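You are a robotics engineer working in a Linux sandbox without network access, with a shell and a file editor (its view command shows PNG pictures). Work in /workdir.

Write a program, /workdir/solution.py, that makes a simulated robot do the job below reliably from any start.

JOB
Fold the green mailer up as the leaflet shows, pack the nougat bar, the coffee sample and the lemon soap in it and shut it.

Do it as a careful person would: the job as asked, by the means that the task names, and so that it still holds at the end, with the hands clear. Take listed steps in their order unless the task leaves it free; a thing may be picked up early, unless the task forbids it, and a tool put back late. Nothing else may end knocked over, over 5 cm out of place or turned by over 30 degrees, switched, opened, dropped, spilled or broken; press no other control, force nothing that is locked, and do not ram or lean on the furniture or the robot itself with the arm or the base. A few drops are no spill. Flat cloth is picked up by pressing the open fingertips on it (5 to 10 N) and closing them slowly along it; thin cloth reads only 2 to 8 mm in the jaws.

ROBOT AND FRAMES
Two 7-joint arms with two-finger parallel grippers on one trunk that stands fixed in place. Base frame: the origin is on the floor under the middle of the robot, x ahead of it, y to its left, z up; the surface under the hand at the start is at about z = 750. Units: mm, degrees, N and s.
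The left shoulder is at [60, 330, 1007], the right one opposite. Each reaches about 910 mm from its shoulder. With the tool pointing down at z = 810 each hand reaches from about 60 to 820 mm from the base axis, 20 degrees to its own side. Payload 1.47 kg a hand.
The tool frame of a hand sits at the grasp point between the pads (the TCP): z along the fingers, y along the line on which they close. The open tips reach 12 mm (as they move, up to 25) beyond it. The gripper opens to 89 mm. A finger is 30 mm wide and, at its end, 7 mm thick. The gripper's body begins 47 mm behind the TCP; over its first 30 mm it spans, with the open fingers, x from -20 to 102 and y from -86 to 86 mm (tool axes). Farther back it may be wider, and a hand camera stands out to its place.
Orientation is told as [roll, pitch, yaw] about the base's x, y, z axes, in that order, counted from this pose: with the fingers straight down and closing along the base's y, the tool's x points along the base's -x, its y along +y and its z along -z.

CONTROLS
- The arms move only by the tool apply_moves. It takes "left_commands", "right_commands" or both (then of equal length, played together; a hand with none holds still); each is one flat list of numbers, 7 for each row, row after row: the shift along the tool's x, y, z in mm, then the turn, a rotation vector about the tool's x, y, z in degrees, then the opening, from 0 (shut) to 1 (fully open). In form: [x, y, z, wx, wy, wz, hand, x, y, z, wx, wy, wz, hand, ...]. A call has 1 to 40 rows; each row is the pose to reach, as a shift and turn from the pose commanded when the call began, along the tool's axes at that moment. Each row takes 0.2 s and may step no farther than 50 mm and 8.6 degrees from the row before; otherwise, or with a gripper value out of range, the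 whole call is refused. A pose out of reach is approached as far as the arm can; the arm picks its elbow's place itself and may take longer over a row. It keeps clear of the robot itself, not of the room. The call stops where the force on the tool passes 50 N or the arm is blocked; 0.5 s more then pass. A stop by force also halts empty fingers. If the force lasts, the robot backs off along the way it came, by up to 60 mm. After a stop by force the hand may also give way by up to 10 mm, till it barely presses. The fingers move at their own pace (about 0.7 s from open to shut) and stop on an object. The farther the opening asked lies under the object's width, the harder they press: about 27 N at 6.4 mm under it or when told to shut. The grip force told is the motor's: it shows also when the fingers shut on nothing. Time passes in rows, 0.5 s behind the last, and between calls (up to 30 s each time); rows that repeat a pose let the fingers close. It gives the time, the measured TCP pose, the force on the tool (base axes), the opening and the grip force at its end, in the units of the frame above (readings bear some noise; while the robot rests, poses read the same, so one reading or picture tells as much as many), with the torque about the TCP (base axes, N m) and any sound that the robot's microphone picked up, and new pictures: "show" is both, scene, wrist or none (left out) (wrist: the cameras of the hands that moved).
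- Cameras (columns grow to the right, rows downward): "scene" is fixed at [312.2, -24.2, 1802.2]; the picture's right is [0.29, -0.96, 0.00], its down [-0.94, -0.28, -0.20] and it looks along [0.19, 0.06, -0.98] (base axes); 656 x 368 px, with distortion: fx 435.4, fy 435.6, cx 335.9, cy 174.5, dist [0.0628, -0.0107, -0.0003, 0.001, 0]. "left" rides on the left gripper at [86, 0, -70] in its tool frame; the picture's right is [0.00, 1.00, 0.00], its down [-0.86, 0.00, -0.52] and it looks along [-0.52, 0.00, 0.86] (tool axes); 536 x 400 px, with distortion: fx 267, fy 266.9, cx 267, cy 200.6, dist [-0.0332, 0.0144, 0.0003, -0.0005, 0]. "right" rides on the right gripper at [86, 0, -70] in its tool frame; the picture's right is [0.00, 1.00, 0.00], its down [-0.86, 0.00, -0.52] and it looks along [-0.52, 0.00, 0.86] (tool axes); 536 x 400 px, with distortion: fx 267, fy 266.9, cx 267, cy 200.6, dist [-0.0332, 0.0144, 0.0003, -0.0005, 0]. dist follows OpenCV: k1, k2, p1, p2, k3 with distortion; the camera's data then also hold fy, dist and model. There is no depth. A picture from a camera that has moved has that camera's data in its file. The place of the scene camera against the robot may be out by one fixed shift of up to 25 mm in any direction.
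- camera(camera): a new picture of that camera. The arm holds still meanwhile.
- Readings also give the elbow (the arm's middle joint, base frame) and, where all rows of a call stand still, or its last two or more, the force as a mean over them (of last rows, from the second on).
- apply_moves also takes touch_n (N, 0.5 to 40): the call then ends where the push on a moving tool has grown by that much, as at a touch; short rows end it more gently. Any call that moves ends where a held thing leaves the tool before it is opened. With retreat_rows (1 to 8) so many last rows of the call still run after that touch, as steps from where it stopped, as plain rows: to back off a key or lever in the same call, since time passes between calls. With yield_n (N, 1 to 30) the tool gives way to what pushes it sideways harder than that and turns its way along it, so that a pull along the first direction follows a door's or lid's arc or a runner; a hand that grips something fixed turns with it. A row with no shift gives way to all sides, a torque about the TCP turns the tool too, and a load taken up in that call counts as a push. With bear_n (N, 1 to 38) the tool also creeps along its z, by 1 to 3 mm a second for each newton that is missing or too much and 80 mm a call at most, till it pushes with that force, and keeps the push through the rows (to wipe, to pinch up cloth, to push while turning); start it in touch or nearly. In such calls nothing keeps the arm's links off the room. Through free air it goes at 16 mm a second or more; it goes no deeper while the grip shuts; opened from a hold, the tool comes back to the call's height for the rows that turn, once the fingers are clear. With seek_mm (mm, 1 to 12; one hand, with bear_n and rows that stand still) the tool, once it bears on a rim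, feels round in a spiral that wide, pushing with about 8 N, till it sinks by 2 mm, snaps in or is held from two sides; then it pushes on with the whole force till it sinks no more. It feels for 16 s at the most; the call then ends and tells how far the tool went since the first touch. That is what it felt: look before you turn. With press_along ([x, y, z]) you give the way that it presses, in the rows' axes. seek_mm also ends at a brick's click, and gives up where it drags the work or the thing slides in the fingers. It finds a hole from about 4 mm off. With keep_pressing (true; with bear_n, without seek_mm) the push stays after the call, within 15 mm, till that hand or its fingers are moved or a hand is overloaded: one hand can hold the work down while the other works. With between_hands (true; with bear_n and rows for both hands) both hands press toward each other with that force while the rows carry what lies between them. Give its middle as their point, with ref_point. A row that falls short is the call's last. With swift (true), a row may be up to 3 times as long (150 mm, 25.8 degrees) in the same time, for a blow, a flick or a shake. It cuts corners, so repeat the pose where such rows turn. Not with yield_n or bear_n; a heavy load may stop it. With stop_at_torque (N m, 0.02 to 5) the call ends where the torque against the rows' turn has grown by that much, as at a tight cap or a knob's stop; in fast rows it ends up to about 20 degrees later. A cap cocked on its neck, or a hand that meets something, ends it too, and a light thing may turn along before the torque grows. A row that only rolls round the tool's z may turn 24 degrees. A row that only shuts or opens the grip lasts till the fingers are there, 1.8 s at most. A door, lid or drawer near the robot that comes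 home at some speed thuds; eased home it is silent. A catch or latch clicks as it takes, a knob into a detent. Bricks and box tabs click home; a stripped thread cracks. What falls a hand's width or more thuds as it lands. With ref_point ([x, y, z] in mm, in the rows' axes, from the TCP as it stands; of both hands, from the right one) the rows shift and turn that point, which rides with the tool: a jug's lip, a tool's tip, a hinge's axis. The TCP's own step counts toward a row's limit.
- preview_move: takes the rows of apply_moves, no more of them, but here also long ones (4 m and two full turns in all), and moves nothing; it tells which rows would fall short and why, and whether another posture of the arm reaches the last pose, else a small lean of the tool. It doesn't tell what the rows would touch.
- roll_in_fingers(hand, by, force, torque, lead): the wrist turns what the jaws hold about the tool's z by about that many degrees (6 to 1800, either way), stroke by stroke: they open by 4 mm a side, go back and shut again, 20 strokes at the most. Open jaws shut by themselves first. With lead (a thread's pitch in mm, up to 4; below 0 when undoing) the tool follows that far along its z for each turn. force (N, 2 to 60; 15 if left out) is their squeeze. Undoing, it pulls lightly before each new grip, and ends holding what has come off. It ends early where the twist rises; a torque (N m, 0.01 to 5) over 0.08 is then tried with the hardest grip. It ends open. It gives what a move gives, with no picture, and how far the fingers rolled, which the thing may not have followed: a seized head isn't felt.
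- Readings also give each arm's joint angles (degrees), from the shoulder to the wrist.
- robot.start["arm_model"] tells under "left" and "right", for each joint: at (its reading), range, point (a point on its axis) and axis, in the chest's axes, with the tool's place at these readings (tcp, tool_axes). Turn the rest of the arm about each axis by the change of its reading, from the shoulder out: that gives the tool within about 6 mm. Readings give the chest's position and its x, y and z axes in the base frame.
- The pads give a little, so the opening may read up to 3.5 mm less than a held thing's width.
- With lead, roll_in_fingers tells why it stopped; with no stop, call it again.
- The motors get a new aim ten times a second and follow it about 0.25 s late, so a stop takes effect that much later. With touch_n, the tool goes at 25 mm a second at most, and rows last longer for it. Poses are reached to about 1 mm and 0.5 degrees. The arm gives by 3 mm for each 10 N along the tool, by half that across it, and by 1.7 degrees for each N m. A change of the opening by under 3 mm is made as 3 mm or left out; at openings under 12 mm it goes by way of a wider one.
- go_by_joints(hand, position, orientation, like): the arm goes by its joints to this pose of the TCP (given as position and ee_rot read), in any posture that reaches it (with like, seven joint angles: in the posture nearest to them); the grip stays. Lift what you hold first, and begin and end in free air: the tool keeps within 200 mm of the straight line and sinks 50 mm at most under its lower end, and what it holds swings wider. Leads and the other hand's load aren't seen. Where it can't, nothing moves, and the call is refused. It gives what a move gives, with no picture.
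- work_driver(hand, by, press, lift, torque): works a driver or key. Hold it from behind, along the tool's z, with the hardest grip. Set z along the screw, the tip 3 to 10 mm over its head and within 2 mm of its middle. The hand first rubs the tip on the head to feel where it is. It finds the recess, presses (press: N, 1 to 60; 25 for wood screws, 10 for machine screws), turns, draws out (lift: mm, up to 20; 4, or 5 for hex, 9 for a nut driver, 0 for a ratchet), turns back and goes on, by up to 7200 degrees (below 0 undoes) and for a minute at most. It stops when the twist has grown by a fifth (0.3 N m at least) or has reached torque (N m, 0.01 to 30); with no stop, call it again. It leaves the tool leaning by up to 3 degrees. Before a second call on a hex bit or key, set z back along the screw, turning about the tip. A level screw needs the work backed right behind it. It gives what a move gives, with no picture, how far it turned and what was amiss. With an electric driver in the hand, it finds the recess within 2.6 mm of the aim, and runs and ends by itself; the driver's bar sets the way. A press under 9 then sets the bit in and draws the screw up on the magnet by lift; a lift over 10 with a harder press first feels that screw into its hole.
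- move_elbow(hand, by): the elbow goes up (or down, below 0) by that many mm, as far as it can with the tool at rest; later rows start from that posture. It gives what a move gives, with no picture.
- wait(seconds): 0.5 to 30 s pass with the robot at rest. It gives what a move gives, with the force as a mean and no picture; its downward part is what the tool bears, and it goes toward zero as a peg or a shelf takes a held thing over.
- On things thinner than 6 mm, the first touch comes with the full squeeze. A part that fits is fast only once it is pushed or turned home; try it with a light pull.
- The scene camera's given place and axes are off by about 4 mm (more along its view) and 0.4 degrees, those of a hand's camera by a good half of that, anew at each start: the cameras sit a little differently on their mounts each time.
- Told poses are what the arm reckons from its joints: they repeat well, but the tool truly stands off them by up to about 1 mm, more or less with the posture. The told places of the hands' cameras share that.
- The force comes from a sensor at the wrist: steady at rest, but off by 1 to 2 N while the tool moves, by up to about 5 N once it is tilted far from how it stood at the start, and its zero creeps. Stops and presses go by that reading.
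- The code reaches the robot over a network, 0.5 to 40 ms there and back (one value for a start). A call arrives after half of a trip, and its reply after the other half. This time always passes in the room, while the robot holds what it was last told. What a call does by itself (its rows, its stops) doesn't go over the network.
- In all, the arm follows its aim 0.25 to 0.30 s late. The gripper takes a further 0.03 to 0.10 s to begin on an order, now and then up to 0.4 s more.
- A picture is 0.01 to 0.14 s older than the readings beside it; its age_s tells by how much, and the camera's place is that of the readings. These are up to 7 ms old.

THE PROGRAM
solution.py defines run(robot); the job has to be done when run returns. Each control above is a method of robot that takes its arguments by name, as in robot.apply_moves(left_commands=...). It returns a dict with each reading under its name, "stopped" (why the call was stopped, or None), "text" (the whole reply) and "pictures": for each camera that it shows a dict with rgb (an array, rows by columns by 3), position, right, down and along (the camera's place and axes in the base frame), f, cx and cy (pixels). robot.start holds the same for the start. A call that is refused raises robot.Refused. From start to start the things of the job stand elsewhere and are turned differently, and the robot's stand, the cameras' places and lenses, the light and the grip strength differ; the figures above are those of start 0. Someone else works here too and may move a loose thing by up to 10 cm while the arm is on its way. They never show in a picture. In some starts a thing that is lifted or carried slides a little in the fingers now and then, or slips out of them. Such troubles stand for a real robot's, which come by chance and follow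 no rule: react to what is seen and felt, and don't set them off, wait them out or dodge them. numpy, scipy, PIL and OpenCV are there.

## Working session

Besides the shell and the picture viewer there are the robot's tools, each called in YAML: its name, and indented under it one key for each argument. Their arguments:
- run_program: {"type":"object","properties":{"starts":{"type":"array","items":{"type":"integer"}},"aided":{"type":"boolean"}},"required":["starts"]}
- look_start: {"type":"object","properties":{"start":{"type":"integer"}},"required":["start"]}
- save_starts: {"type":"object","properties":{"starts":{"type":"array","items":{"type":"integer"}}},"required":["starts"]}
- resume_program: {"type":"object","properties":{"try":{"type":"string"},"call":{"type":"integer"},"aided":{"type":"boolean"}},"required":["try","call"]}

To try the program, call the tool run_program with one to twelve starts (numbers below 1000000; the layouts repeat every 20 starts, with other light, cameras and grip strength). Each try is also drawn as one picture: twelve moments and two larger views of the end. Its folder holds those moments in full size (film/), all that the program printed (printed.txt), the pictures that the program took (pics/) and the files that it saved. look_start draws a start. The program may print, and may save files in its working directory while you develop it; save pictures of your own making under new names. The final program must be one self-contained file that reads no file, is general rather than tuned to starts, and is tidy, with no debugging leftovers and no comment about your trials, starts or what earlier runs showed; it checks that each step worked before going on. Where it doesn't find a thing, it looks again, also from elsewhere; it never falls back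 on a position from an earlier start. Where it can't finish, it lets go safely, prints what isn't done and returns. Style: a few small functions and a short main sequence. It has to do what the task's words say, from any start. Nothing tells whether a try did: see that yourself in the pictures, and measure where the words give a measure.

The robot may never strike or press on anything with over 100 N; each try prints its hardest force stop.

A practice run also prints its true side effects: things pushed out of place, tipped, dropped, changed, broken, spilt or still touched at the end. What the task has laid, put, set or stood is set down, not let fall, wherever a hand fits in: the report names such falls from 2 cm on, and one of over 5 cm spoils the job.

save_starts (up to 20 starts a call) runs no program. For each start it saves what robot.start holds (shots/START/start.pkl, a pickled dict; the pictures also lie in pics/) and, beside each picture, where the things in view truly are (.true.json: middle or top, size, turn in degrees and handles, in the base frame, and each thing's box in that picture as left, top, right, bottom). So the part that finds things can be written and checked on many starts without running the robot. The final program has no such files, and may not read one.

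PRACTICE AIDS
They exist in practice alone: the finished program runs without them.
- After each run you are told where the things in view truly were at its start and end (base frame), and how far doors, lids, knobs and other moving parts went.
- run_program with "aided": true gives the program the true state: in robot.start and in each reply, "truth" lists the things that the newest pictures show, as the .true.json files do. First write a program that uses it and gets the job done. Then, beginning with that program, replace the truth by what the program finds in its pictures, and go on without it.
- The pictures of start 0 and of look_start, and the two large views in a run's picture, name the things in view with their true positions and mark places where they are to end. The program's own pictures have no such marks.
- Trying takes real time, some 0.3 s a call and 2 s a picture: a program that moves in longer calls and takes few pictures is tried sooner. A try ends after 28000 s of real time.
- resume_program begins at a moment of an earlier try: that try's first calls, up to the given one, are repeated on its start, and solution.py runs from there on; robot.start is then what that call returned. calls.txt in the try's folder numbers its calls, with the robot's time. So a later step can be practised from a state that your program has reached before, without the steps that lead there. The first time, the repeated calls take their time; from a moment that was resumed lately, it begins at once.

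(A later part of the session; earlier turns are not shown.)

```bash
cd /workdir; cat dev/see.py dev/dbg.py; cat dev/M dev/R dev/C dev/V dev/F
```

```text
def panel_table():
    """The flat blank: name -> (parent, a point of its crease, the way out over the crease, outline), in u and v."""
    def both(half): return half + [(-u, v) for u, v in half[::-1]]
    table = {'base': (None, None, None, both([(93, -59), (93, 59)])),
             'front': ('base', (0, -59), (0, -1), both([(90, -115), (90, -59)])),
             'back': ('base', (0, 59), (0, 1), both([(90, 59), (90, 117)])),
             'lid': ('back', (0, 117), (0, 1), both([(81, 117), (81, 232.6)])),
             'tuck': ('lid', (0, 232.6), (0, 1), both([(75.5, 232.6), (75.5, 262), (70, 276), (56, 282)]))}
    ear = [(90, 61), (142.5, 61), (142.5, 98), (120, 111.5), (90, 114.5)]
    flaps = {'front ear': ('front', 90, [(u, -v) for u, v in ear]), 'back ear': ('back', 90, ear),
             'outer': ('base', 93.2, [(93.2, -59.5), (151.4, -59.5), (151.4, 59.5), (93.2, 59.5)]),
             'top': ('{} outer', 151.4, [(151.4, -55), (158, -55), (158, 55), (151.4, 55)]),
             'inner': ('{} top', 158, [(158, -55), (211.5, -53), (211.5, 53), (158, 55)]),
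             'wing': ('lid', 81, [(81, 119.5), (95, 124), (107, 134), (118, 149), (129, 167), (129, 206), (81, 225)])}
    for side, s in (('left', -1), ('right', 1)):
        for name, (parent, crease, outline) in flaps.items():
            table[f'{side} {name}'] = parent.format(side), (s * crease, 0), (s, 0), [(s * u, v) for u, v in outline]
    return table


def rim(outline, spacing=5):
    """Points along an outline, each with its neighbour a little farther on, on the card's two faces."""
    corners = np.array(outline, float)
    points = np.array([(a + k * (b - a), a + (k + .01) * (b - a)) for a, b in zip(corners, np.roll(corners, -1, 0))
                       for k in np.linspace(0, 1, 2 + int(np.linalg.norm(b - a) / spacing))[:-1]])
    return np.array([np.dstack([points, np.full(points.shape[:2], z)]) for z in (-1.5, 1.5)]).transpose(1, 0, 2, 3)


POSE = dict(x=6, y=6, heading=3)
PANELS = panel_table()
RIMS = [rim(panel[3]) for panel in PANELS.values()]
PANEL_OF = np.concatenate([[i] * len(r) for i, r in enumerate(RIMS)])


def mailer(shape):
    """The rims of all panels in the base frame, for a shape: x, y, heading and the creases' angles by panel."""
    frames = {'base': (turn(0, 0, shape['heading'] - 90), np.array([shape['x'], shape['y'], TABLE + 1.5]))}
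    for name, (parent, point, out, _) in PANELS.items():
        if parent:
            (R, t), Q = frames[parent], turn(*np.array([out[1], -out[0], 0]) * shape.get(name, 0))
            frames[name] = R @ Q, t + R @ (np.eye(3) - Q) @ [*point, 0]
    return np.concatenate([points @ R.T + t for points, (R, t) in zip(RIMS, frames.values())])


class View:
    """A picture and its camera. Tints are logarithms against the table's: green over red, green over blue, green."""

    def __init__(self, name, picture):
        self.name, self.camera, self.rgb = name, picture, np.float32(picture['rgb'])
        r, g, b = cv2.split(np.log(cv2.GaussianBlur(self.rgb, (0, 0), .8) + 4))
        tints = np.dstack([g - r, g - b, g])
        table, samples = np.float32([0, .23, 4.95]), tints[::4, ::4].reshape(-1, 3)
        for _ in range(4):
            near = (abs(samples - table) < (.15, .16, .75)).all(1)
            table = np.median(samples[near], 0) if near.any() else table
        green, yellow, light = cv2.split(tints - table)
        self.masks = {'card': green > .25, 'ground': (green < .2) & (light > -.9),
                      'table': (abs(green) < .12) & (abs(yellow - .04) < .16) & (light > -.9),
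                      'warm': (green < -.1) & (yellow - green > .25),
                      'lemon soap': (yellow > .55) & (green > -.3) & (light > -.6),
                      'nougat bar': (green < -.33) & (yellow < -.25 * green),
                      'coffee sample': (green < .06) * (yellow > -.16 - green * .55) * (-10 * green - 8 * yellow - 1.4 * light - .8).clip(0, 1)}
        bare = np.uint8((self.masks['table'] | self.masks['warm']) & (np.arange(len(g))[:, None] < 265))
        _, patches, sizes, _ = cv2.connectedComponentsWithStats(bare)
        self.masks['bare'] = (bare > 0) & (sizes[patches, 4] > 6000)

    def project(self, points, mount):
        """Pixels of points in the base frame; mount is the camera's own error: a shift and a turn."""
        c = self.camera
        q = (points - c['position']) @ (turn(*mount[3:6]) @ [c['right'], c['down'], c['along']]).T - mount[:3]
        x, y = np.moveaxis(q[..., :2] / np.maximum(q[..., 2:], 1), -1, 0).clip(-2, 2)
        (k1, k2, p1, p2, k3), r = c['dist'], x * x + y * y
        s = 1 + r * (k1 + r * (k2 + r * k3))
        return np.stack([c['cx'] + c['f'] * (x * s + 2 * p1 * x * y + p2 * (r + 2 * x * x)),
                         c['cy'] + c['fy'] * (y * s + 2 * p2 * x * y + p1 * (r + 2 * y * y))], -1)


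def sample(image, pixels):
    return cv2.remap(np.float32(image), np.float32(pixels), None, cv2.INTER_LINEAR)


def silhouette(view, pixels):
    covered = np.zeros(view.rgb.shape[:2], np.uint8)
    for i in range(len(RIMS)):
        cv2.fillConvexPoly(covered, cv2.convexHull(np.int32(pixels[PANEL_OF == i, :, 0].reshape(-1, 2) * 8)), 1, shift=3)
    return covered


def overlap(views, shape, mounts):
    """How many pixels of card the model covers, and how many of table or board."""
    rims = mailer(shape)[:, :, :1]
    covers = [silhouette(v, v.project(rims, mounts[v.name])) > 0 for v in views]
    return [sum(np.count_nonzero(c & v.masks[kind]) for v, c in zip(views, covers)) for kind in ('card', 'bare')]


def scan(views, shape, spreads, mounts):
    """Tries each loose entry of the shape in turn over its range and keeps what covers the card best."""
    best = dict(shape)
    for span in (2.4, 1.2, .6):
        for name, spread in spreads.items():
            def merit(value):
                card, bare = overlap(views, {**best, name: value}, mounts)
                return card - bare - 25 * ((value - shape.get(name, 0)) / spread) ** 2
            best[name] = max(best.get(name, 0) + spread * np.linspace(-span, span, 7), key=merit)
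    return best


def match_edges(view, mount, rims, reach):
    """Pairs the model's silhouette with edges of the card nearby: rim point, face, normal and the pixel found."""
    pixels = view.project(rims, mount)
    covered = silhouette(view, pixels)
    middles = [pixels[PANEL_OF == i, :, 0].mean((0, 1)) for i in range(len(RIMS))]
    normal = (pixels[:, 0, 1] - pixels[:, 0, 0])[:, ::-1] * [1, -1]
    normal *= np.sign(((pixels[:, :, 0].mean(1) - np.array(middles)[PANEL_OF]) * normal).sum(1, keepdims=True))
    normal /= np.linalg.norm(normal, axis=1, keepdims=True) + 1e-12
    face = (pixels[:, :, 0] * normal[:, None]).sum(2).argmax(1)
    steps = np.arange(-reach - 3, reach + 3.1, .5)
    lines = pixels[np.arange(len(face)), face, 0][:, None] + steps[:, None] * normal[:, None]
    clear = sample(covered, lines)[:, (steps >= 1.5) & (steps <= 5)].max(1) < .5
    colours, card, ground = (sample(image, lines) for image in (view.rgb, view.masks['card'], view.masks['ground']))
    contrast = np.linalg.norm(colours[:, 7:-5] - colours[:, 5:-7], axis=2)
    fits = (card[:, :-12] > .5) & (ground[:, 12:] > .5) & clear[:, None]
    best = (contrast * fits / (1 + (steps[6:-6] / reach) ** 2)).argmax(1)
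    weights = (contrast * (abs(np.arange(contrast.shape[1]) - best[:, None]) <= 2)) ** 2 + 1e-9
    found = (lines[:, 6:-6] * weights[..., None]).sum(1) / weights.sum(1)[:, None]
    good = np.flatnonzero(fits.any(1))
    return good, face[good], normal[good], found[good]


def fit(views, shape, spreads, mounts, reaches=(14, 9, 6, 4, 3)):
    """Refines the entries of shape and mounts that spreads names, each expected within its spread.

    Returns the new values and the count of matched edge points.
    """
    prior = {**shape, **mounts}
    sizes = np.cumsum([np.size(s) for s in spreads.values()])

    def values(x):
        return {**prior, **{k: prior.get(k, 0) + (s * part if np.ndim(s) else s * part[0])
                            for (k, s), part in zip(spreads.items(), np.split(x, sizes))}}

    def misfits(x):
        now = values(x)
        rims = mailer(now)[:, :, 0]
        return np.concatenate([((v.project(rims[i, face], now[v.name]) - found) * normal).sum(1) + now[v.name][6]
                               for v, (i, face, normal, found) in zip(views, pairs)])

    x = np.zeros(sizes[-1])
    for reach in reaches:
        pairs = [match_edges(v, values(x)[v.name], mailer(values(x)), reach) for v in views]
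        e = misfits(x)
        J = np.array([misfits(x + 1e-3 * d) - e for d in np.eye(len(x))]).T * 1e3
        step = np.zeros(len(x))
        for scale in np.geomspace(reach, max(.8, reach / 4), 5):
            weight = .25 / (1 + ((e + J @ step) / scale) ** 2) ** 2
            H = J.T @ (weight[:, None] * J) + np.eye(len(x))
            step = -np.linalg.solve(H, J.T @ (weight * e) + x)
        x += step
    return values(x), int((abs(e + J @ step) < 1.5).sum())


CELL = 3
GRID = np.stack(np.meshgrid(np.arange(60, 900, CELL), np.arange(-750, 800, CELL), indexing='ij'), -1)


def plan(view, mount, kind, height=0):
    """A mask of the picture, laid out on the grid of the table."""
    return sample(view.masks[kind], view.project(np.dstack([GRID, np.full(GRID.shape[:2], TABLE + height)]), mount))


def best_match(seen, outlines, headings, zone=True, aloof=1):
    """Score, x, y and heading at which outlines in u and v stand out best from a map's surroundings."""
    found = []
    for heading in headings:
        corners = [np.array(o) @ turn(0, 0, heading - 90)[1::-1, :2].T / CELL for o in outlines]
        middle = int(max(abs(c).max() for c in corners)) + 5
        stencil = np.zeros((2 * middle + 1,) * 2, np.float32)
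        for c in corners:
            cv2.fillPoly(stencil, [np.int32(8 * (c + middle))], 1, shift=3)
        ring = cv2.dilate(stencil, np.ones((7, 7))) - stencil
        score = cv2.filter2D(seen, -1, stencil / stencil.sum() - aloof * ring / ring.sum(), borderType=cv2.BORDER_REPLICATE) * zone
        found.append((score.max(), *GRID.reshape(-1, 2)[score.argmax()], heading))
    return [float(x) for x in max(found)]


def search_blank(views, mounts):
    """The pose that suits the flat blank best, and how well."""
    seen = sum(plan(v, mounts[v.name], 'card') - plan(v, mounts[v.name], 'ground') for v in views).clip(-1, 1)
    score, *pose = best_match(seen / 2, [panel[3] for panel in PANELS.values()], range(-180, 180, 4))
    return dict(zip(POSE, pose)), score


SIZES = {'lemon soap': (68, 44), 'coffee sample': (75, 48), 'nougat bar': (105, 32)}


def search_item(view, mount, name, zone, height=17):
    """Score, x, y and the heading of its length, for an item whose middle is at about this height."""
    seen = cv2.morphologyEx(plan(view, mount, name, height), cv2.MORPH_CLOSE, np.ones((5, 5)))
    zone = zone & (view.project(np.dstack([GRID, np.full(zone.shape, TABLE + height)]), mount)[..., 1] < 215)
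    v, u = np.array(SIZES[name]) / 2 + 1
    return best_match(seen, [[(-u, -v), (u, -v), (u, v), (-u, v)]], range(0, 180, 3), zone, 1.6)


def surroundings(views, mounts, y):
    """The x of the table's near edge, and for each place of the grid how far it is from the nearest board."""
    def votes(*kinds): return sum(plan(v, mounts[v.name], kind) for v in views for kind in kinds)
    top, warm = votes('table', 'card'), votes('warm')
    strip = np.median((top > warm)[:, abs(GRID[0, :, 1] - y) < 200], axis=1)
    edge = GRID[np.convolve(strip, np.r_[np.ones(12), -np.ones(12)], 'same').argmax(), 0, 0]
    boards = cv2.morphologyEx(np.uint8((warm > .6 * top + .2) & (GRID[..., 0] > edge + 15)), cv2.MORPH_OPEN, np.ones((5, 5)))
    return float(edge), CELL * cv2.distanceTransform(1 - boards, cv2.DIST_L2, 5)

# ---- dev only
import builtins,sys,pickle,glob
np.set_printoptions(suppress=True,linewidth=200)
_L=open('log.txt','w')
def print(*a): builtins.print(*a,file=_L,flush=True)
_T={}; _G=[]
def truth(r):
    for t in r.get('truth',[]): _T[t['name']]=t
    return {t['name'] for t in r.get('truth',[])}
def f3(a,d=0): return ' '.join(f'{x:.{d}f}' for x in a)
def short(k): return ''.join(w[0] for w in k.split())
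_A={}
def log(g,tag,hands):
    r=g.last; o=f'{tag:16s}{r["clock"]:.0f}s'; seen=truth(r)
    for h in hands: o+=f' |{h.name[0]} {f3(h.tip(),1)} F {f3(h.force(),1)}'+(f' op{h.read("opening"):.1f}/{h.read("finger_force"):.0f}' if h.read('finger_force')>3 else '')
    o+=' |'
    for k,t in sorted(_T.items()):
        if 'now' in t and k in seen and abs(t['now']-_A.get(k,0))>1.2: o+=f' {short(k[13:])}={t["now"]:.0f}'; _A[k]=t['now']
    m=_T.get('green mailer')
    if m:
        c=g.axes.T@(np.array(m['centre'])-g.origin); y=(m['yaw']+90-g.shape['heading']+180)%360-180
        if np.hypot(*c[:2])>2.5 or abs(y)>1.4 or m['tilt']>.9 or c[2]>2.5: o+=f' BOX {f3(c)} y{y:.0f} t{m["tilt"]:.0f}'
    if r.get('stopped'): o+=' touch' if 'as was asked' in r['stopped'] else ' !!STOP:'+r['stopped'][11:110]
    print(o,' '.join(('!!' if 'reach' in l else '')+l.replace('out of reach, approached as far as the arm can: ','') for l in r['text'].split('\n') if 'reach' in l or 'sound' in l or 'heard' in l)[:200])
class Spy:
    def __init__(s,r): s.r=r; s.start=r.start; s.Refused=r.Refused
    def __getattr__(s,n): return getattr(s.r,n)
    def camera(s,camera):
        r=s.r.camera(camera=camera); truth(r); return r
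    def preview_move(s,**k):
        r=s.r.preview_move(**k); print('preview',r['text'][:200].replace('\n',' ')); return r
    def apply_moves(s,**k):
        g=_G[0]; g.last=s.r.apply_moves(**k); f=sys._getframe(2)
        while f.f_code.co_name=='go': f=f.f_back
        log(g,f.f_code.co_name,[h for h in g.hands if h.name+'_commands' in k]); return g.last
TN={'front':'front wall','back':'back wall','tuck':'tuck flap'}
for _s in('left','right'): TN.update({_s+' outer':_s+' outer wall',_s+' inner':_s+' inner wall',_s+' top':_s+' wall top',_s+' wing':_s+' lid wing'})
_fit=fit
def fit(views,shape,spreads,mounts,*a):
    s,count=_fit(views,shape,spreads,mounts,*a); card,bare=overlap(views,s,s)
    m=_T.get('green mailer'); o=f'SEE {"".join(v.name[0] for v in views)} n{count} r{bare/max(card,1):.3f} at {s["x"]:.0f} {s["y"]:.0f} {s["heading"]:.1f}'
    if m: o+=f' err {s["x"]-m["centre"][0]:.1f} {s["y"]-m["centre"][1]:.1f} {(s["heading"]-m["yaw"]+90)%360-180:.1f}'
    for k in spreads:
        if k in PANELS:
            t=_T.get('green mailer '+TN.get(k,k)); o+=f' {short(k)}={s[k]:.0f}'+(f'({t["now"]:.0f})' if t else '')
    print(o); _SH.append((_G[0].last['clock'],dict(s))); pickle.dump(_SH,open('shapes.pkl','wb'))
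    return s,count
_SH=[]
_search=search_item
def search_item(view,mount,name,*a):
    f=_search(view,mount,name,*a); t=_T.get(name)
    if f[0]>.3: print('ITEM',name,view.name,f3([f[0]*100,*f[1:]]),t and f3([*t['centre'],t['yaw'],t['tilt']]))
    return f
def run(robot):
    g=Rig(Spy(robot)); _G[:]=[g]; truth(g.last); first=0
    if g.last['clock']>1:
        F=min(sorted(glob.glob(f'/workdir/runs/{FROM}*/st_*.pkl'))[::-1],key=lambda f:abs(float(f.split('_')[-1][:-4])-g.last['clock'])); print(F)
        first,d,T=pickle.load(open(F,'rb')); _T.update(T); truth(g.last)
        d['overview']=[View(*p) for p in d['overview']]; g.__dict__.update(d)
    try:
        for i,step in enumerate(steps(g)):
            if i<first or i>LAST: continue
            print('==',i,step[0].__name__,g.last['clock'],*[getattr(x,'name',x) for x in step[1:2+(step[1] is g)] if x is not g])
            if i==1: print('edge',g.edge,'goal',g.spot)
            if i and hasattr(g.overview[0],'camera'):
                pickle.dump((i,dict(shape=g.shape,mounts=g.mounts,edge=g.edge,room=g.room,spot=g.spot,clicks=g.clicks,overview=[(v.name,v.camera) for v in g.overview]),_T),open(f'st_{g.last["clock"]:.1f}.pkl','wb'))
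            attempt(g,*step,**({'tries':TRIES} if TRIES and step[0] is not pack else {}))
        print('DONE',g.last['clock'])
    except (Failed,robot.Refused) as e: print('FAILED',e)
#!/bin/bash
# dev build: dev/M [run prefix for checkpoints] [last stage] [tries]; final build: dev/F
cd /workdir; dev/F; (printf "\nFROM='$1'; LAST=${2:-99}; TRIES=${3:-0}\n"; cat dev/dbg.py) >> solution.py; python3 -m py_compile solution.py
#!/bin/bash
# brief of the runs with this prefix
for d in /workdir/runs/$1*; do echo "## $(basename $d) $(grep '^==' $d/log.txt | tail -1) $(grep '^edge' $d/log.txt)"; grep "!!\|FAIL\|^DONE\|^[a-z_]*: \|fall short" $d/log.txt | sed 's/|.*|//' | cut -c1-${2:-200} | head -${3:-8}; tail -3 $d/printed.txt; done
#!/usr/bin/env python3
"resume points of a run: stage -> call"
import sys,glob,re
r=sorted(glob.glob('/workdir/runs/'+(sys.argv[1] if sys.argv[1:] else '')+'*'))[-1]
C=[l.split() for l in open(r+'/calls.txt') if l[0].isdigit()]
print(r.split('/')[-1],*[f'{l.split()[2]}:{max([c[0] for c in C if abs(float(c[1])-float(l.split()[3]))<.06 and c[3]!="camera"],key=int,default=0)}' for l in open(r+'/log.txt') if l[:2]=='=='])
#!/usr/bin/env python3
import cv2,glob,sys,numpy as np
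r=sorted(glob.glob('/workdir/runs/*'))[-1]; f=sorted(glob.glob(r+'/pics/*.png'))
a=sys.argv[1:] or ['-3','-2','-1']; f=[f[int(i)] for i in a]; print([x.split('/')[-1] for x in f])
im=[cv2.imread(x) for x in f]; im=[cv2.resize(i,(int(i.shape[1]*400/i.shape[0]),400)) for i in im]
cv2.imwrite('/workdir/v/a.png',np.hstack(im))
#!/bin/bash
cd /workdir/dev; cat core.py see.py prim.py lid.py flow.py pack.py main.py > ../solution.py; python3 -m py_compile ../solution.py
```

```bash
cd /workdir; dev/R 072 220 12; echo; cut -c1-220 runs/072_start13/log.txt | tail -50
```

```text
## 072_start1 == 12 shut 861.4 edge 204.0 goal [354.         -1.1426453   0.       ]
drag            51s  BOX 2 -7 1 y-0 t0 !!STOP:row 7 (left hand): the force on the tool passed its limit at 50 N (the readings are from after the  
let_go          94s  BOX -5 7 2 y-2 t0 !!STOP:row 4 (right hand): the held thing left the tool; the commanded pose is now the measured one 
observe         112s  BOX -6 10 1 y-3 t0 !!STOP:row 5 (right hand): the held thing left the tool; the commanded pose is now the measured one 
raise_walls: the lid has not come off the table
observe         203s  BOX -4 8 1 y-2 t0 !!STOP:row 5 (right hand): the held thing left the tool; the commanded pose is now the measured one 
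let_go          291s  BOX -1 -3 1 y-1 t0 !!STOP:row 5 (right hand): the held thing left the tool; the commanded pose is now the measured one 
let_go          340s  !!STOP:row 5 (left hand): the held thing left the tool; the commanded pose is now the measured one 
lock_side       414s  !!STOP:row 2 (left hand): the held thing left the tool; the commanded pose is now the measured one 
let_go          452s  !!STOP:row 5 (right hand): the held thing left the tool; the commanded pose is now the measured one 
let_go          553s  !!STOP:row 5 (left hand): the held thing left the tool; the commanded pose is now the measured one 
let_go          912s  !!STOP:row 4 (left hand): the held thing left the tool; the commanded pose is now the measured one 
DONE 929.8
## 072_start11 == 12 shut 854.2 edge 357.0 goal [492.         127.90254939   0.        ]
observe         128s  fw=160 lfe=-68 rfe=-68 BOX 3 12 1 y2 t0 !!STOP:row 5 (left hand): the held thing left the tool; the commanded pose is now the measured one 
let_go          216s  !!STOP:row 5 (right hand): the held thing left the tool; the commanded pose is now the measured one 
let_go          265s  !!STOP:row 5 (left hand): the held thing left the tool; the commanded pose is now the measured one 
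lock_side       335s  bw=79 liw=114 lwt=40 !!STOP:row 6 (left hand): the held thing left the tool; the commanded pose is now the measured one 
lock_side       336s  fw=80 lwt=44 !!STOP:row 6 (left hand): the held thing left the tool; the commanded pose is now the measured one 
lock_side       338s  liw=115 !!STOP:row 4 (left hand): the held thing left the tool; the commanded pose is now the measured one 
let_go          371s  !!STOP:row 5 (right hand): the held thing left the tool; the commanded pose is now the measured one 
close_side      438s  rbe=90 rfe=90 riw=137 row=90 rwt=18 !!STOP:row 24 (right hand): the held thing left the tool; the commanded pose is now the measured one 
let_go          473s  rwt=89 !!STOP:row 5 (left hand): the held thing left the tool; the commanded pose is now the measured one 
pack: the nougat bar is not in the tray
pack: the nougat bar is not in the tray
let_go          904s  !!STOP:row 4 (left hand): the held thing left the tool; the commanded pose is now the measured one 
## 072_start13 == 1 raise_walls 29.2 edge 204.0 goal [354.         174.10740533   0.        ]
scoop           76s  bw=7 fw=2 BOX 2 4 9 y0 t7 !!right hand row 8 (row 8: the arm would meet the robot's body; short by 1.0 mm and 2.0 degrees)
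scoop           77s  BOX 2 4 9 y0 t7 !!right hand row 1 (row 1: the arm would meet the robot's body; short by 0.0 mm and 1.0 degrees)
scoop           78s  BOX 2 5 9 y0 t7 !!right hand row 1 (row 1: the arm would meet the robot's body; short by 0.0 mm and 0.0 degrees)
scoop           79s  BOX 2 5 9 y0 t7 !!right hand row 1 (row 1: the arm would meet the robot's body; short by 0.0 mm and 0.0 degrees)
scoop           80s  BOX 2 5 9 y0 t7 !!right hand row 2 (row 2: the arm would meet the robot's body; short by 0.0 mm and 0.0 degrees)
scoop           81s  BOX 2 5 9 y0 t8 !!STOP:row 3 (left hand): the arm was blocked (hand on something outside); the commanded pose is now the m 
scoop           82s  BOX 2 5 9 y0 t7 !!right hand row 2 (row 2: the arm would meet the other arm; short by 2.0 mm and 5.0 degrees)
scoop           84s  BOX 2 5 9 y0 t7 !!right hand row 2 (row 2: the arm would meet the other arm; short by 2.0 mm and 4.0 degrees)
scoop           84s  BOX 2 5 9 y0 t7 !!right hand row 2 (row 2: the arm would meet the other arm; short by 1.0 mm and 3.0 degrees)
scoop           86s  BOX 2 5 9 y0 t7 !!right hand row 3 (row 3: the arm would meet the other arm; short by 2.0 mm and 3.0 degrees)
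scoop           87s  BOX 2 5 9 y0 t7 !!right hand row 3 (row 3: the arm would meet the other arm; short by 2.0 mm and 3.0 degrees)
scoop           88s  BOX 2 5 9 y0 t7 !!right hand row 3 (row 3: the arm would meet the other arm; short by 2.0 mm and 3.0 degrees)
## 072_start7 == 5 fold_side 356.1 left edge 258.0 goal [408.         -34.93922135   0.        ]
observe         101s  fw=155 lfe=-52 rfe=-52 BOX -5 11 1 y-2 t0 !!STOP:row 5 (right hand): the held thing left the tool; the commanded pose is now the measured one 
let_go          189s  BOX -1 -3 1 y0 t0 !!STOP:row 5 (left hand): the held thing left the tool; the commanded pose is now the measured one 
let_go          240s  !!STOP:row 5 (right hand): the held thing left the tool; the commanded pose is now the measured one 
lock_side       310s  riw=114 rwt=40 !!STOP:row 3 (right hand): the held thing left the tool; the commanded pose is now the measured one 
lock_side       311s  bw=79 rwt=43 !!STOP:row 5 (right hand): the held thing left the tool; the commanded pose is now the measured one 
lock_side       313s  rwt=45 !!STOP:row 5 (right hand): the held thing left the tool; the commanded pose is now the measured one 
lock_side       314s  fw=80 rwt=46 !!STOP:row 5 (right hand): the held thing left the tool; the commanded pose is now the measured one 
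lock_side       315s  !!STOP:row 4 (right hand): the held thing left the tool; the commanded pose is now the measured one 
let_go          350s  !!STOP:row 5 (left hand): the held thing left the tool; the commanded pose is now the measured one 
let_go          545s  BOX -3 1 1 y-0 t0 !!STOP:row 5 (right hand): the held thing left the tool; the commanded pose is now the measured one 
fold_side: the left wall has not clicked home
let_go          733s  BOX -2 2 1 y0 t0 !!STOP:row 5 (right hand): the held thing left the tool; the commanded pose is now the measured one 

rest            23s |l 192.2 134.2 290.3 F -0.0 -0.4 0.2 |r 460.7 -160.0 290.1 F -0.4 0.1 -0.3 | 
== 1 raise_walls 29.2
edge 204.0 goal [354.         174.10740533   0.        ]
views_around    32s |l 169.8 30.3 269.6 F -0.1 -0.0 0.0 |r 169.6 31.0 270.8 F -0.2 0.1 -0.4 | BOX 0 0 1 y24 t0 
SEE lr n639 r0.002 at 397 216 24.2 err -0.2 0.4 0.2
drag            38s |l 100.4 -0.4 2.6 F 1.6 -2.9 8.9 op0.0/22 |r 100.3 0.5 2.1 F 0.2 -0.3 2.8 op0.0/22 | BOX 9 -19 1 y3 t0 
drag            44s |l 121.8 -7.6 2.9 F -2.8 -0.4 9.1 op0.0/22 |r 72.1 32.2 2.4 F -0.5 -0.1 -0.1 op0.0/23 | BOX -23 9 1 y21 t0 touch 
drag            46s |l 151.3 -0.2 198.9 F 0.1 -0.1 -0.4 op0.0/22 |r 149.3 0.3 199.9 F -0.1 0.2 -0.7 op0.0/23 | BOX -23 9 2 y22 t0 
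views_around    47s |l 170.3 29.7 271.3 F 0.1 0.2 -0.1 |r 169.4 31.0 270.0 F -0.4 0.3 -0.5 | BOX -4 2 2 y1 t0 
SEE lr n634 r0.001 at 356 179 0.7 err -0.1 0.7 -0.3
rest            51s |l 229.0 87.2 290.8 F -0.2 -0.0 -0.1 |r 449.7 80.4 290.0 F -0.4 0.0 -0.1 | 
raise_walls     59s |l 100.3 60.0 150.1 F 0.0 0.0 0.2 |r 130.0 -58.1 149.0 F -0.3 0.2 -0.6 | 
hold            61s |l -0.4 91.5 12.2 F 0.0 0.0 0.0 | 
hold            62s |l -0.2 91.3 6.2 F -0.0 0.3 0.9 | touch 
hold            64s |l -0.9 92.8 5.2 F 1.9 -6.8 19.6 | 
lift_edge       66s |r 45.9 -138.4 5.4 F -0.4 0.2 -0.5 | 
lift_edge       68s |r 46.5 -138.2 -0.5 F 0.0 0.0 -0.1 | touch 
lift_edge       69s |r 46.0 -133.6 -0.3 F -0.2 -0.7 -0.6 | 
lift_edge       70s |r 46.3 -131.7 -0.4 F -0.2 -2.8 -0.3 | BOX 2 3 1 y0 t0 
lift_edge       72s |r 47.4 -130.4 6.5 F 1.0 -2.9 -0.6 | bw=4 BOX 2 4 5 y0 t4 
lift_edge       74s |r 43.4 -130.4 6.3 F 0.2 -5.4 -0.1 | BOX 2 4 5 y0 t4 
scoop           76s |r 43.8 -125.0 12.8 F 0.2 -4.4 -0.7 | bw=7 fw=2 BOX 2 4 9 y0 t7 !!right hand row 8 (row 8: the arm would meet the robot's body; short by 1.0 mm and 2.0 degrees)
scoop           77s |r 43.7 -125.0 12.8 F -0.3 -5.1 -0.9 | BOX 2 4 9 y0 t7 !!right hand row 1 (row 1: the arm would meet the robot's body; short by 0.0 mm and 1.0 degrees)
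scoop           78s |r 43.8 -125.0 12.9 F -0.3 -5.1 -0.9 | BOX 2 5 9 y0 t7 !!right hand row 1 (row 1: the arm would meet the robot's body; short by 0.0 mm and 0.0 degrees)
scoop           79s |r 43.9 -124.7 12.9 F -0.4 -3.8 -0.9 | BOX 2 5 9 y0 t7 !!right hand row 1 (row 1: the arm would meet the robot's body; short by 0.0 mm and 0.0 degrees)
scoop           80s |r 43.9 -124.7 12.9 F -0.4 -3.9 -0.8 | BOX 2 5 9 y0 t7 !!right hand row 2 (row 2: the arm would meet the robot's body; short by 0.0 mm and 0.0 degrees)
scoop           81s |r 43.9 -124.8 13.1 F -0.4 -1.1 -1.0 | BOX 2 5 9 y0 t8 !!STOP:row 3 (left hand): the arm was blocked (hand on something outside); the commanded pose is now the m 
scoop           82s |r 43.2 -125.6 12.5 F 0.2 -0.6 -1.1 | BOX 2 5 9 y0 t7 !!right hand row 2 (row 2: the arm would meet the other arm; short by 2.0 mm and 5.0 degrees)
scoop           84s |r 43.0 -125.6 12.6 F 0.2 -0.6 -1.1 | BOX 2 5 9 y0 t7 !!right hand row 2 (row 2: the arm would meet the other arm; short by 2.0 mm and 4.0 degrees)
scoop           84s |r 43.0 -125.6 12.6 F -0.0 -0.5 -1.2 | BOX 2 5 9 y0 t7 !!right hand row 2 (row 2: the arm would meet the other arm; short by 1.0 mm and 3.0 degrees)
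scoop           86s |r 43.0 -125.6 12.6 F 0.1 -0.6 -1.0 | BOX 2 5 9 y0 t7 !!right hand row 3 (row 3: the arm would meet the other arm; short by 2.0 mm and 3.0 degrees)
scoop           87s |r 43.0 -125.5 12.6 F -0.1 -0.6 -1.1 | BOX 2 5 9 y0 t7 !!right hand row 3 (row 3: the arm would meet the other arm; short by 2.0 mm and 3.0 degrees)
scoop           88s |r 43.0 -125.5 12.6 F -0.1 -0.5 -1.1 | BOX 2 5 9 y0 t7 !!right hand row 3 (row 3: the arm would meet the other arm; short by 2.0 mm and 3.0 degrees)
scoop           89s |r 43.0 -125.5 12.6 F -0.1 -0.6 -1.1 | BOX 2 5 9 y0 t7 !!right hand row 3 (row 3: the arm would meet the other arm; short by 2.0 mm and 3.0 degrees)
scoop           90s |r 43.0 -125.5 12.6 F 0.1 -0.5 -1.1 | BOX 2 5 9 y0 t7 !!right hand row 3 (row 3: the arm would meet the other arm; short by 2.0 mm and 3.0 degrees)
scoop           91s |r 43.0 -125.5 12.6 F -0.1 -0.5 -1.2 | BOX 2 5 9 y0 t7 !!right hand row 3 (row 3: the arm would meet the other arm; short by 2.0 mm and 3.0 degrees)
scoop           92s |r 43.0 -125.5 12.6 F -0.1 -0.6 -1.1 | BOX 2 5 9 y0 t7 !!right hand row 3 (row 3: the arm would meet the other arm; short by 2.0 mm and 3.0 degrees)
scoop           94s |r 43.0 -125.5 12.6 F -0.1 -0.5 -1.1 | BOX 2 5 9 y0 t7 !!right hand row 3 (row 3: the arm would meet the other arm; short by 2.0 mm and 3.0 degrees)
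scoop           95s |r 43.0 -125.5 12.6 F -0.2 -0.4 -1.0 | BOX 2 5 9 y0 t7 !!right hand row 3 (row 3: the arm would meet the other arm; short by 2.0 mm and 3.0 degrees)
scoop           96s |r 43.0 -125.5 12.6 F -0.1 -0.4 -1.1 | BOX 2 5 9 y0 t7 !!right hand row 3 (row 3: the arm would meet the other arm; short by 2.0 mm and 3.0 degrees)
scoop           97s |r 43.0 -125.5 12.6 F -0.1 -0.6 -1.2 | BOX 2 5 9 y0 t7 !!right hand row 3 (row 3: the arm would meet the other arm; short by 2.0 mm and 3.0 degrees)
scoop           98s |r 43.0 -125.5 12.6 F -0.2 -0.4 -1.1 | BOX 2 5 9 y0 t7 !!right hand row 3 (row 3: the arm would meet the other arm; short by 2.0 mm and 3.0 degrees)
scoop           100s |r 43.0 -125.5 12.6 F -0.3 -0.3 -1.1 | BOX 2 5 9 y0 t7 !!right hand row 3 (row 3: the arm would meet the other arm; short by 2.0 mm and 3.0 degrees)
scoop           101s |r 43.0 -125.5 12.6 F -0.2 -0.3 -1.1 | BOX 2 5 9 y0 t7 !!right hand row 3 (row 3: the arm would meet the other arm; short by 2.0 mm and 3.0 degrees)
scoop           102s |r 43.0 -125.5 12.6 F -0.2 -0.4 -1.0 | BOX 2 5 9 y0 t7 !!right hand row 3 (row 3: the arm would meet the other arm; short by 2.0 mm and 3.0 degrees)
scoop           103s |r 43.0 -125.5 12.6 F -0.2 -0.4 -1.1 | BOX 2 5 9 y0 t7 !!right hand row 3 (row 3: the arm would meet the other arm; short by 2.0 mm and 3.0 degrees)
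scoop           104s |r 43.0 -125.5 12.6 F -0.3 -0.3 -1.0 | BOX 2 5 9 y0 t7 !!right hand row 3 (row 3: the arm would meet the other arm; short by 2.0 mm and 3.0 degrees)
raise_walls: a move is out of reach
clear_hands     106s |r 43.5 -126.6 13.3 F -0.3 -0.1 -1.1 | BOX 2 5 8 y0 t7 !!STOP:row 5 (left hand): the arm was blocked (hand on something outside); the commanded pose is now the m !!right hand row 5 (row 5: the arm wo
FAILED stopped in row 5 (left hand): the arm was blocked (hand on something outside); the commanded pose is now the measured one
```

```bash
cd /workdir; ls runs/072_start13 runs/072_start13/film; cat dev/mock.py dev/study.py dev/ik.py
```

```text
runs/072_start13:
calls.txt
film
film.png
log.txt
pics
printed.txt
shapes.pkl
solution.py
st_29.2.pkl

runs/072_start13/film:
00_0s.png
01_12s.png
02_19s.png
03_32s.png
04_44s.png
05_51s.png
06_64s.png
07_70s.png
08_83s.png
09_94s.png
10_99s.png
11_106s.png
"""python3 dev/mock.py [start]: dry run of solution.py: hand-hand gap, table and reach warnings"""
import sys,pickle,os,json,glob
sys.path.insert(0,'/workdir/dev')
import numpy as np
from scipy.spatial.transform import Rotation as Rot
import ik
os.chdir('/tmp'); S={}; exec(open('/workdir/solution.py').read().split('\nFROM=')[0],S); exec(open('/workdir/dev/geo.py').read(),S)
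D=np.diag([-1.,1,-1])
class Mock:
    Refused=KeyboardInterrupt
    def __init__(s,n):
        s.start=pickle.load(open(f'/workdir/shots/{n}/start.pkl','rb')); s.r=dict(s.start); s.n=0; s.k=int(n); s.room=None; s.out=[]
        T={}
        for f in glob.glob(f'/workdir/shots/{n}/pics/*.true.json'):
            t=json.load(open(f))
            for x in (t if isinstance(t,list) else t['things']): T[x['name']]=x
        s.r['truth']=s.start['truth']=list(T.values()); s.r['text']=''; s.r['stopped']=None
        s.P={h:[np.array(s.r[h+'_position']),Rot.from_euler('xyz',s.r[h+'_ee_rot'],degrees=True).as_matrix()@D,1.] for h in('left','right')}
        s.q={h:s.r[h+'_joint angles'] for h in s.P}
    def apply_moves(s,**k):
        C={h:np.reshape(k[h+'_commands'],(-1,7)) for h in s.P if h+'_commands' in k}; P0={h:list(s.P[h]) for h in C}; s.n+=1
        W={'side':999,'arms':999,'own':999,'back':999,'board':99,'gap':99,'table':99,'reach':0,'margin':99,'vel':0}
        for h in C:
            d=np.diff(np.vstack([np.zeros(7),C[h]]),axis=0); Q=Rot.from_rotvec(np.vstack([np.zeros(3),C[h][:,3:6]]),degrees=True)
            if not hasattr(s,'quiet') and (np.linalg.norm(d[:,:3],axis=1).max()>50 or np.degrees((Q[:-1].inv()*Q[1:]).magnitude()).max()>8.6): print('REFUSED',s.n)
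        n=len(C[list(C)[0]])
        for i in range(n):
            for h in C:
                p,R,_=P0[h]; c=C[h][i]; s.P[h]=[p+R@c[:3],R@Rot.from_rotvec(c[3:6],degrees=True).as_matrix(),c[6]]
                if True:
                    q0=np.array(s.q[h]); s.q[h],e,_=ik.ik(h,*s.P[h][:2],s.q[h],n=15); W['vel']=max(W['vel'],abs(s.q[h]-q0).max()*(s.P[h][0][2]<880)); W['reach']=max(W['reach'],e); lo,hi=np.array(ik.AM[h]['range']).T; W['margin']=min(W['margin'],np.minimum(s.q[h]-lo,hi-s.q[h]).min())
                    c=S['cloud'](*s.P[h]); far=(c-s.P[h][0])@s.P[h][1][:,2]<-15; W['table']=min(W['table'],c[far,2].min()-750)
                    if s.room is not None:
                        j=np.int32((c[:,:2]-(60,-750))/3).clip(0,(279,516)); d=s.room[j[:,0],j[:,1]]; W['board']=min(W['board'],np.hypot(d,np.maximum(0,c[:,2]-778)).min())
            for kk,x in zip(('arms','own','back','side'),ik.arms(s.q['left'],s.q['right'])): W[kk]=min(W[kk],x)
            if i%3==0 or i==n-1: W['gap']=min(W['gap'],S['gap'](s.P['left'],s.P['right']))
        for h in C:
            s.r[h+'_joint angles']=list(s.q[h]); s.r[h+'_position']=s.P[h][0].tolist(); s.r[h+'_ee_rot']=Rot.from_matrix(s.P[h][1]@D).as_euler('xyz',degrees=True).tolist(); s.r[h+'_opening']=s.P[h][2]*88.8; s.r[h+'_finger_force']=20
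        s.W={k:(max if k in('reach','vel') else min)(v,getattr(s,'W',W)[k]) for k,v in W.items()}
        bad={k:round(v) for k,v in W.items() if (v>2 if k=='reach' else v>int(os.environ.get('VEL',25)) if k=='vel' else v<{'arms':int(os.environ.get('ARMS',45)),'own':28,'back':max(-160,-105-(355-B[s.k][0])),'side':-900,'gap':10,'margin':3,'board':4}.get(k,6))}
        if bad:
            f=sys._getframe(1); names=[]
            while f and f.f_code.co_name not in('main','run'):
                if f.f_code.co_name not in('play','go','_play2'): names.append(f.f_code.co_name+(':%d'%f.f_lineno if not names else ''))
                f=f.f_back
            s.out.append((s.n,'<'.join(names[:2]),''.join(h[0] for h in C),bad,[np.round(s.q[h]).astype(int).tolist() for h in C]))
        s.r['stopped']='stopped in row 1: changed by as much' if 'touch_n' in k else None
        if sys._getframe(3).f_code.co_name=='hold_wall': s.r[h+'_opening']=9
        for h in C: s.r[h+'_ft_force']=(-k['bear_n']*(P0[h][1]@k.get('press_along',[0,0,1]))).tolist() if 'bear_n' in k else [0,0,0]
        return dict(s.r)
    def preview_move(s,**k):
        import copy; c=copy.copy(s); c.P=copy.deepcopy(s.P); c.q=dict(s.q); c.r=dict(s.r); c.out=[]; c.__dict__.pop('W',0); c.quiet=1; c.apply_moves(**k); W=c.W
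        bad=W['arms']<45 or W['reach']>3 or W['own']<20; s.note+='x'*int(bad)
        return {'text':'fall short' if bad else 'ok'}
    def move_elbow(s,hand,by):
        q=np.array(s.q[hand],float); lo,hi=np.array(ik.AM[hand]['range']).T
        for i in range(120):
            P,Q,pts,ax=ik.fk(hand,q); n=np.linalg.svd(np.vstack([np.cross(ax,P-pts).T/300,ax.T]))[2][-1]
            dz=np.cross(ax[:3],pts[3]-pts[:3])[:,2]@n[:3]
            if abs(dz)<3: break
            q2=q+2*n*np.sign(dz*by)
            if (q2<lo).any() or (q2>hi).any(): break
            q=ik.ik(hand,*s.P[hand][:2],q2)[0]
        s.q[hand]=q; s.r[hand+'_joint angles']=q.tolist(); return dict(s.r)
    def go_by_joints(s,hand,position,orientation,like):
        s.P[hand][:2]=np.array(position),Rot.from_euler('xyz',orientation,degrees=True).as_matrix()@D
        s.q[hand]=ik.follow(hand,*s.P[hand][:2],like)[0]; s.r[hand+'_joint angles']=s.q[hand].tolist(); s.r[hand+'_position']=list(position); s.r[hand+'_ee_rot']=list(orientation); return dict(s.r)
    def camera(s,camera): return {'pictures':s.start['pictures']}
    def wait(s,seconds): return dict(s.r)
S['look']=S['log']=S['tabs']=S['print']=lambda *a:0
import cv2
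B=pickle.load(open('/workdir/v/boards.pkl','rb')); LAY=pickle.load(open('/workdir/v/lay.pkl','rb')); F0=pickle.load(open('/workdir/v/fit0.pkl','rb'))
def survey(g,st,**k):
    n=g.robot.k
    if hasattr(g,'edge'):
        t=g.shape['heading']; g.shape['heading']=0; S['views_around'](g,st); g.shape['heading']=t; return
    g.shape=dict(x=F0[n]['x'],y=F0[n]['y'],heading=0)
    m=np.ones(S['GRID'].shape[:2],np.uint8)
    for P in B[n][1]: cv2.fillPoly(m,[np.int32((P-S['GRID'][0,0])[:,::-1]/3)],0)
    g.robot.room=3*cv2.distanceTransform(m,cv2.DIST_L2,5); S['surroundings']=lambda *a:(B[n][0]+float(os.environ.get('DX',0)),g.robot.room)
    S['views_around'](g,st); g.robot.note='at %.0f %.0f %.0f'%(F0[n]['x'],F0[n]['y'],F0[n]['heading'])
    g.shape['heading']=F0[n]['heading']; return [VV,VV]
S['search_blank']=lambda *a:(dict(x=450,y=0,heading=0),1); S['survey']=survey; S['locate']=lambda *a:True; S['print']=print; S['View']=lambda *a:0
_lock=S['lock_side']
def lock(h):
    h.rig.robot.note+=' [%.0f %.0f]'%(h.rig.shape['x'],h.rig.shape['y'])*(h.side>0); h.to((92,16,14),grip=.25).go()
    class C(int):
        def __ge__(a,b): return True
    h.rig.clicks=C(0); C.__add__=lambda a,b:a; return _lock(h)
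S['lock_side']=lock
if 'SW' in os.environ: S['Hand'].ease.__defaults__=(float(os.environ['SW']),)
if 'EXIT' in os.environ: S['EXIT']=eval(os.environ['EXIT'])
_lw=S['fold_tuck']
def fold_tuck(h,o): h.rig.robot.note+=' [%.0f %.0f]'%(h.rig.shape['x'],h.rig.shape['y']); _lw(h,o)
S['fold_tuck']=fold_tuck
def si(v,m,name,zone,h=17):
    t=ITEMS[CUR[0]%20][name]; return [1,*t['centre'][:2],t['yaw']%180]
S['search_item']=si; CUR=[0]; ITEMS={}
for n in range(40):
    for f in glob.glob(f'/workdir/shots/{n}/pics/*.true.json'):
        t=json.load(open(f))
        for x in (t if isinstance(t,list) else t['things']): ITEMS.setdefault(n%20,{})[x['name']]=x
class VV: name='left'
S['Rig'].view=lambda *a:VV
V='-v' in sys.argv
def one(n):
    CUR[0]=int(n); m=Mock(n); S['run'](m); o=f'== {n} calls {m.n} '+getattr(m,'note',''); last=None
    for i,name,hs,bad,q in m.out:
        if V: o+=f'\n {i} {name} {hs} {bad} {q}'
        elif (name.split(':')[0],hs)!=last and set(bad)!={'margin'} and not(name[:4] in('pick','pack','carr') and set(bad)<={'board'}) and not(name[:4]=='rest' and set(bad)<={'margin','reach'}): o+=f'\n {i} {name} {hs} {bad}'; last=name.split(':')[0],hs
    return '\n'.join(o.split('\n')[:int(os.environ.get('N',8))])
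if __name__=='__main__':
    import multiprocessing as mp
    with mp.Pool(2) as p:
        for o in p.imap(one,[a for a in sys.argv[1:] if a!='-v'] or [19]): print(o,flush=True)
import sys; sys.path.insert(0,'/workdir/dev')
from mock import *
S['gap']=lambda *a:99
def rig(x,y,heading=0):
    m=Mock(19); m.note=''; g=S['Rig'](m); g.shape.update(x=x,y=y,heading=heading); g.edge=x-150
    for h in g.hands: h.ease()
    return m,g
def rep(m):
    W=m.W; del m.W; return 'a%3.0f o%3.0f b%4.0f r%2.0f m%2.0f v%2.0f'%tuple(W[k] for k in('arms','own','back','reach','margin','vel'))
def swivel(k): return [11-37*k,-18,-2+32*k,124,-1+12*k,74,10-11*k]
def pmap(f,A):
    import multiprocessing as mp
    with mp.Pool(2) as p: return p.map(f,A)
import pickle,numpy as np
from scipy.spatial.transform import Rotation as Rot
from scipy.optimize import least_squares
AM=pickle.load(open('/workdir/shots/0/start.pkl','rb'))['arm_model']
def rodr(a,t):
    K=np.array([[0,-a[2],a[1]],[a[2],0,-a[0]],[-a[1],a[0],0]]); return np.eye(3)+np.sin(t)*K+(1-np.cos(t))*K@K
def fk(h,q):
    m=AM[h]; R=np.eye(3); t=np.zeros(3); pts=[]; ax=[]
    for a,p,q0,qi in zip(m['axis'],m['point'],m['at'],q):
        a=np.array(a)/np.linalg.norm(a); p=np.array(p); pts.append(R@p+t); ax.append(R@a)
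        Q=rodr(a,np.radians(qi-q0)); t=t+R@(p-Q@p); R=R@Q
    z=np.array([0,0,1007.])
    return R@m['tcp']+t+z,R@np.array(m['tool_axes']).T,np.array(pts)+z,np.array(ax)
def ik(h,p,R,q0,pref=None,n=60):
    q=np.array(q0,float); lo,hi=np.array(AM[h]['range']).T
    for i in range(n):
        P,Q,pts,ax=fk(h,q)
        e=np.r_[(p-P)/300,Rot.from_matrix(R@Q.T).as_rotvec()]
        if np.linalg.norm(e)<1e-4: break
        J=np.vstack([np.cross(ax,P-pts).T/300,ax.T]); w=np.ones(7)
        for _ in range(3):
            Jw=J*w; d=w*(Jw.T@np.linalg.solve(Jw@Jw.T+(1e-4+.3*min(np.linalg.norm(e),.3)**2)*np.eye(6),e*min(1,.3/np.linalg.norm(e))))
            bad=((q+np.degrees(d)<lo)|(q+np.degrees(d)>hi))&(w>0)
            if not bad.any(): break
            w[bad]=0
        q=np.clip(q+np.degrees(d),lo,hi)
    return q,np.linalg.norm(e)*300,pts
def follow(h,p,R,q):
    P,Q,_,_=fk(h,q); rv=Rot.from_matrix(R@Q.T).as_rotvec(); n=int(max(np.linalg.norm(p-P)/40,np.linalg.norm(rv)/.15))+1
    for k in range(1,n+1): q,e,pts=ik(h,P+(p-P)*k/n,Rot.from_rotvec(rv*k/n).as_matrix()@Q,q)
    return q,e,pts
def links(h,q):
    P,Q,pts,ax=fk(h,np.array(q,float)); k=np.linspace(0,1,9)[:,None]
    bend=pts[3]+(pts[4]-pts[3])-ax[4]*((pts[4]-pts[3])@ax[4])
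    L=[(pts[0]-(0,0,267),pts[0],65),(pts[0],pts[2],62),(pts[2],pts[3],62),(pts[3],bend,58),(bend,pts[4],48),(pts[4],pts[6],48),(pts[6],P-Q[:,2]*100,42)]
    return np.vstack([a+k*(b-a) for a,b,_ in L]),np.repeat([r for *_,r in L],9),pts
def arms(ql,qr):
    (A,r,pa),(B,_,pb)=links('left',ql),links('right',qr)
    own=min((np.linalg.norm(C[:14,None]-C[40:],axis=2)-r[:14,None]-r[40:]).min() for C in(A,B))
    return (np.linalg.norm(A[:,None]-B,axis=2)-r[:,None]-r).min(),own,min(pa[2,0],pb[2,0]),(B[:,1]-r).min()
def pair(ql,qr):
    (A,r,pa),(B,_,pb)=links('left',ql),links('right',qr); D=np.linalg.norm(A[:,None]-B,axis=2)-r[:,None]-r; i,j=np.unravel_index(D.argmin(),D.shape)
    return round(D.min()),'L%.1f R%.1f'%(i/9,j/9),A[i].round().tolist(),B[j].round().tolist()
```

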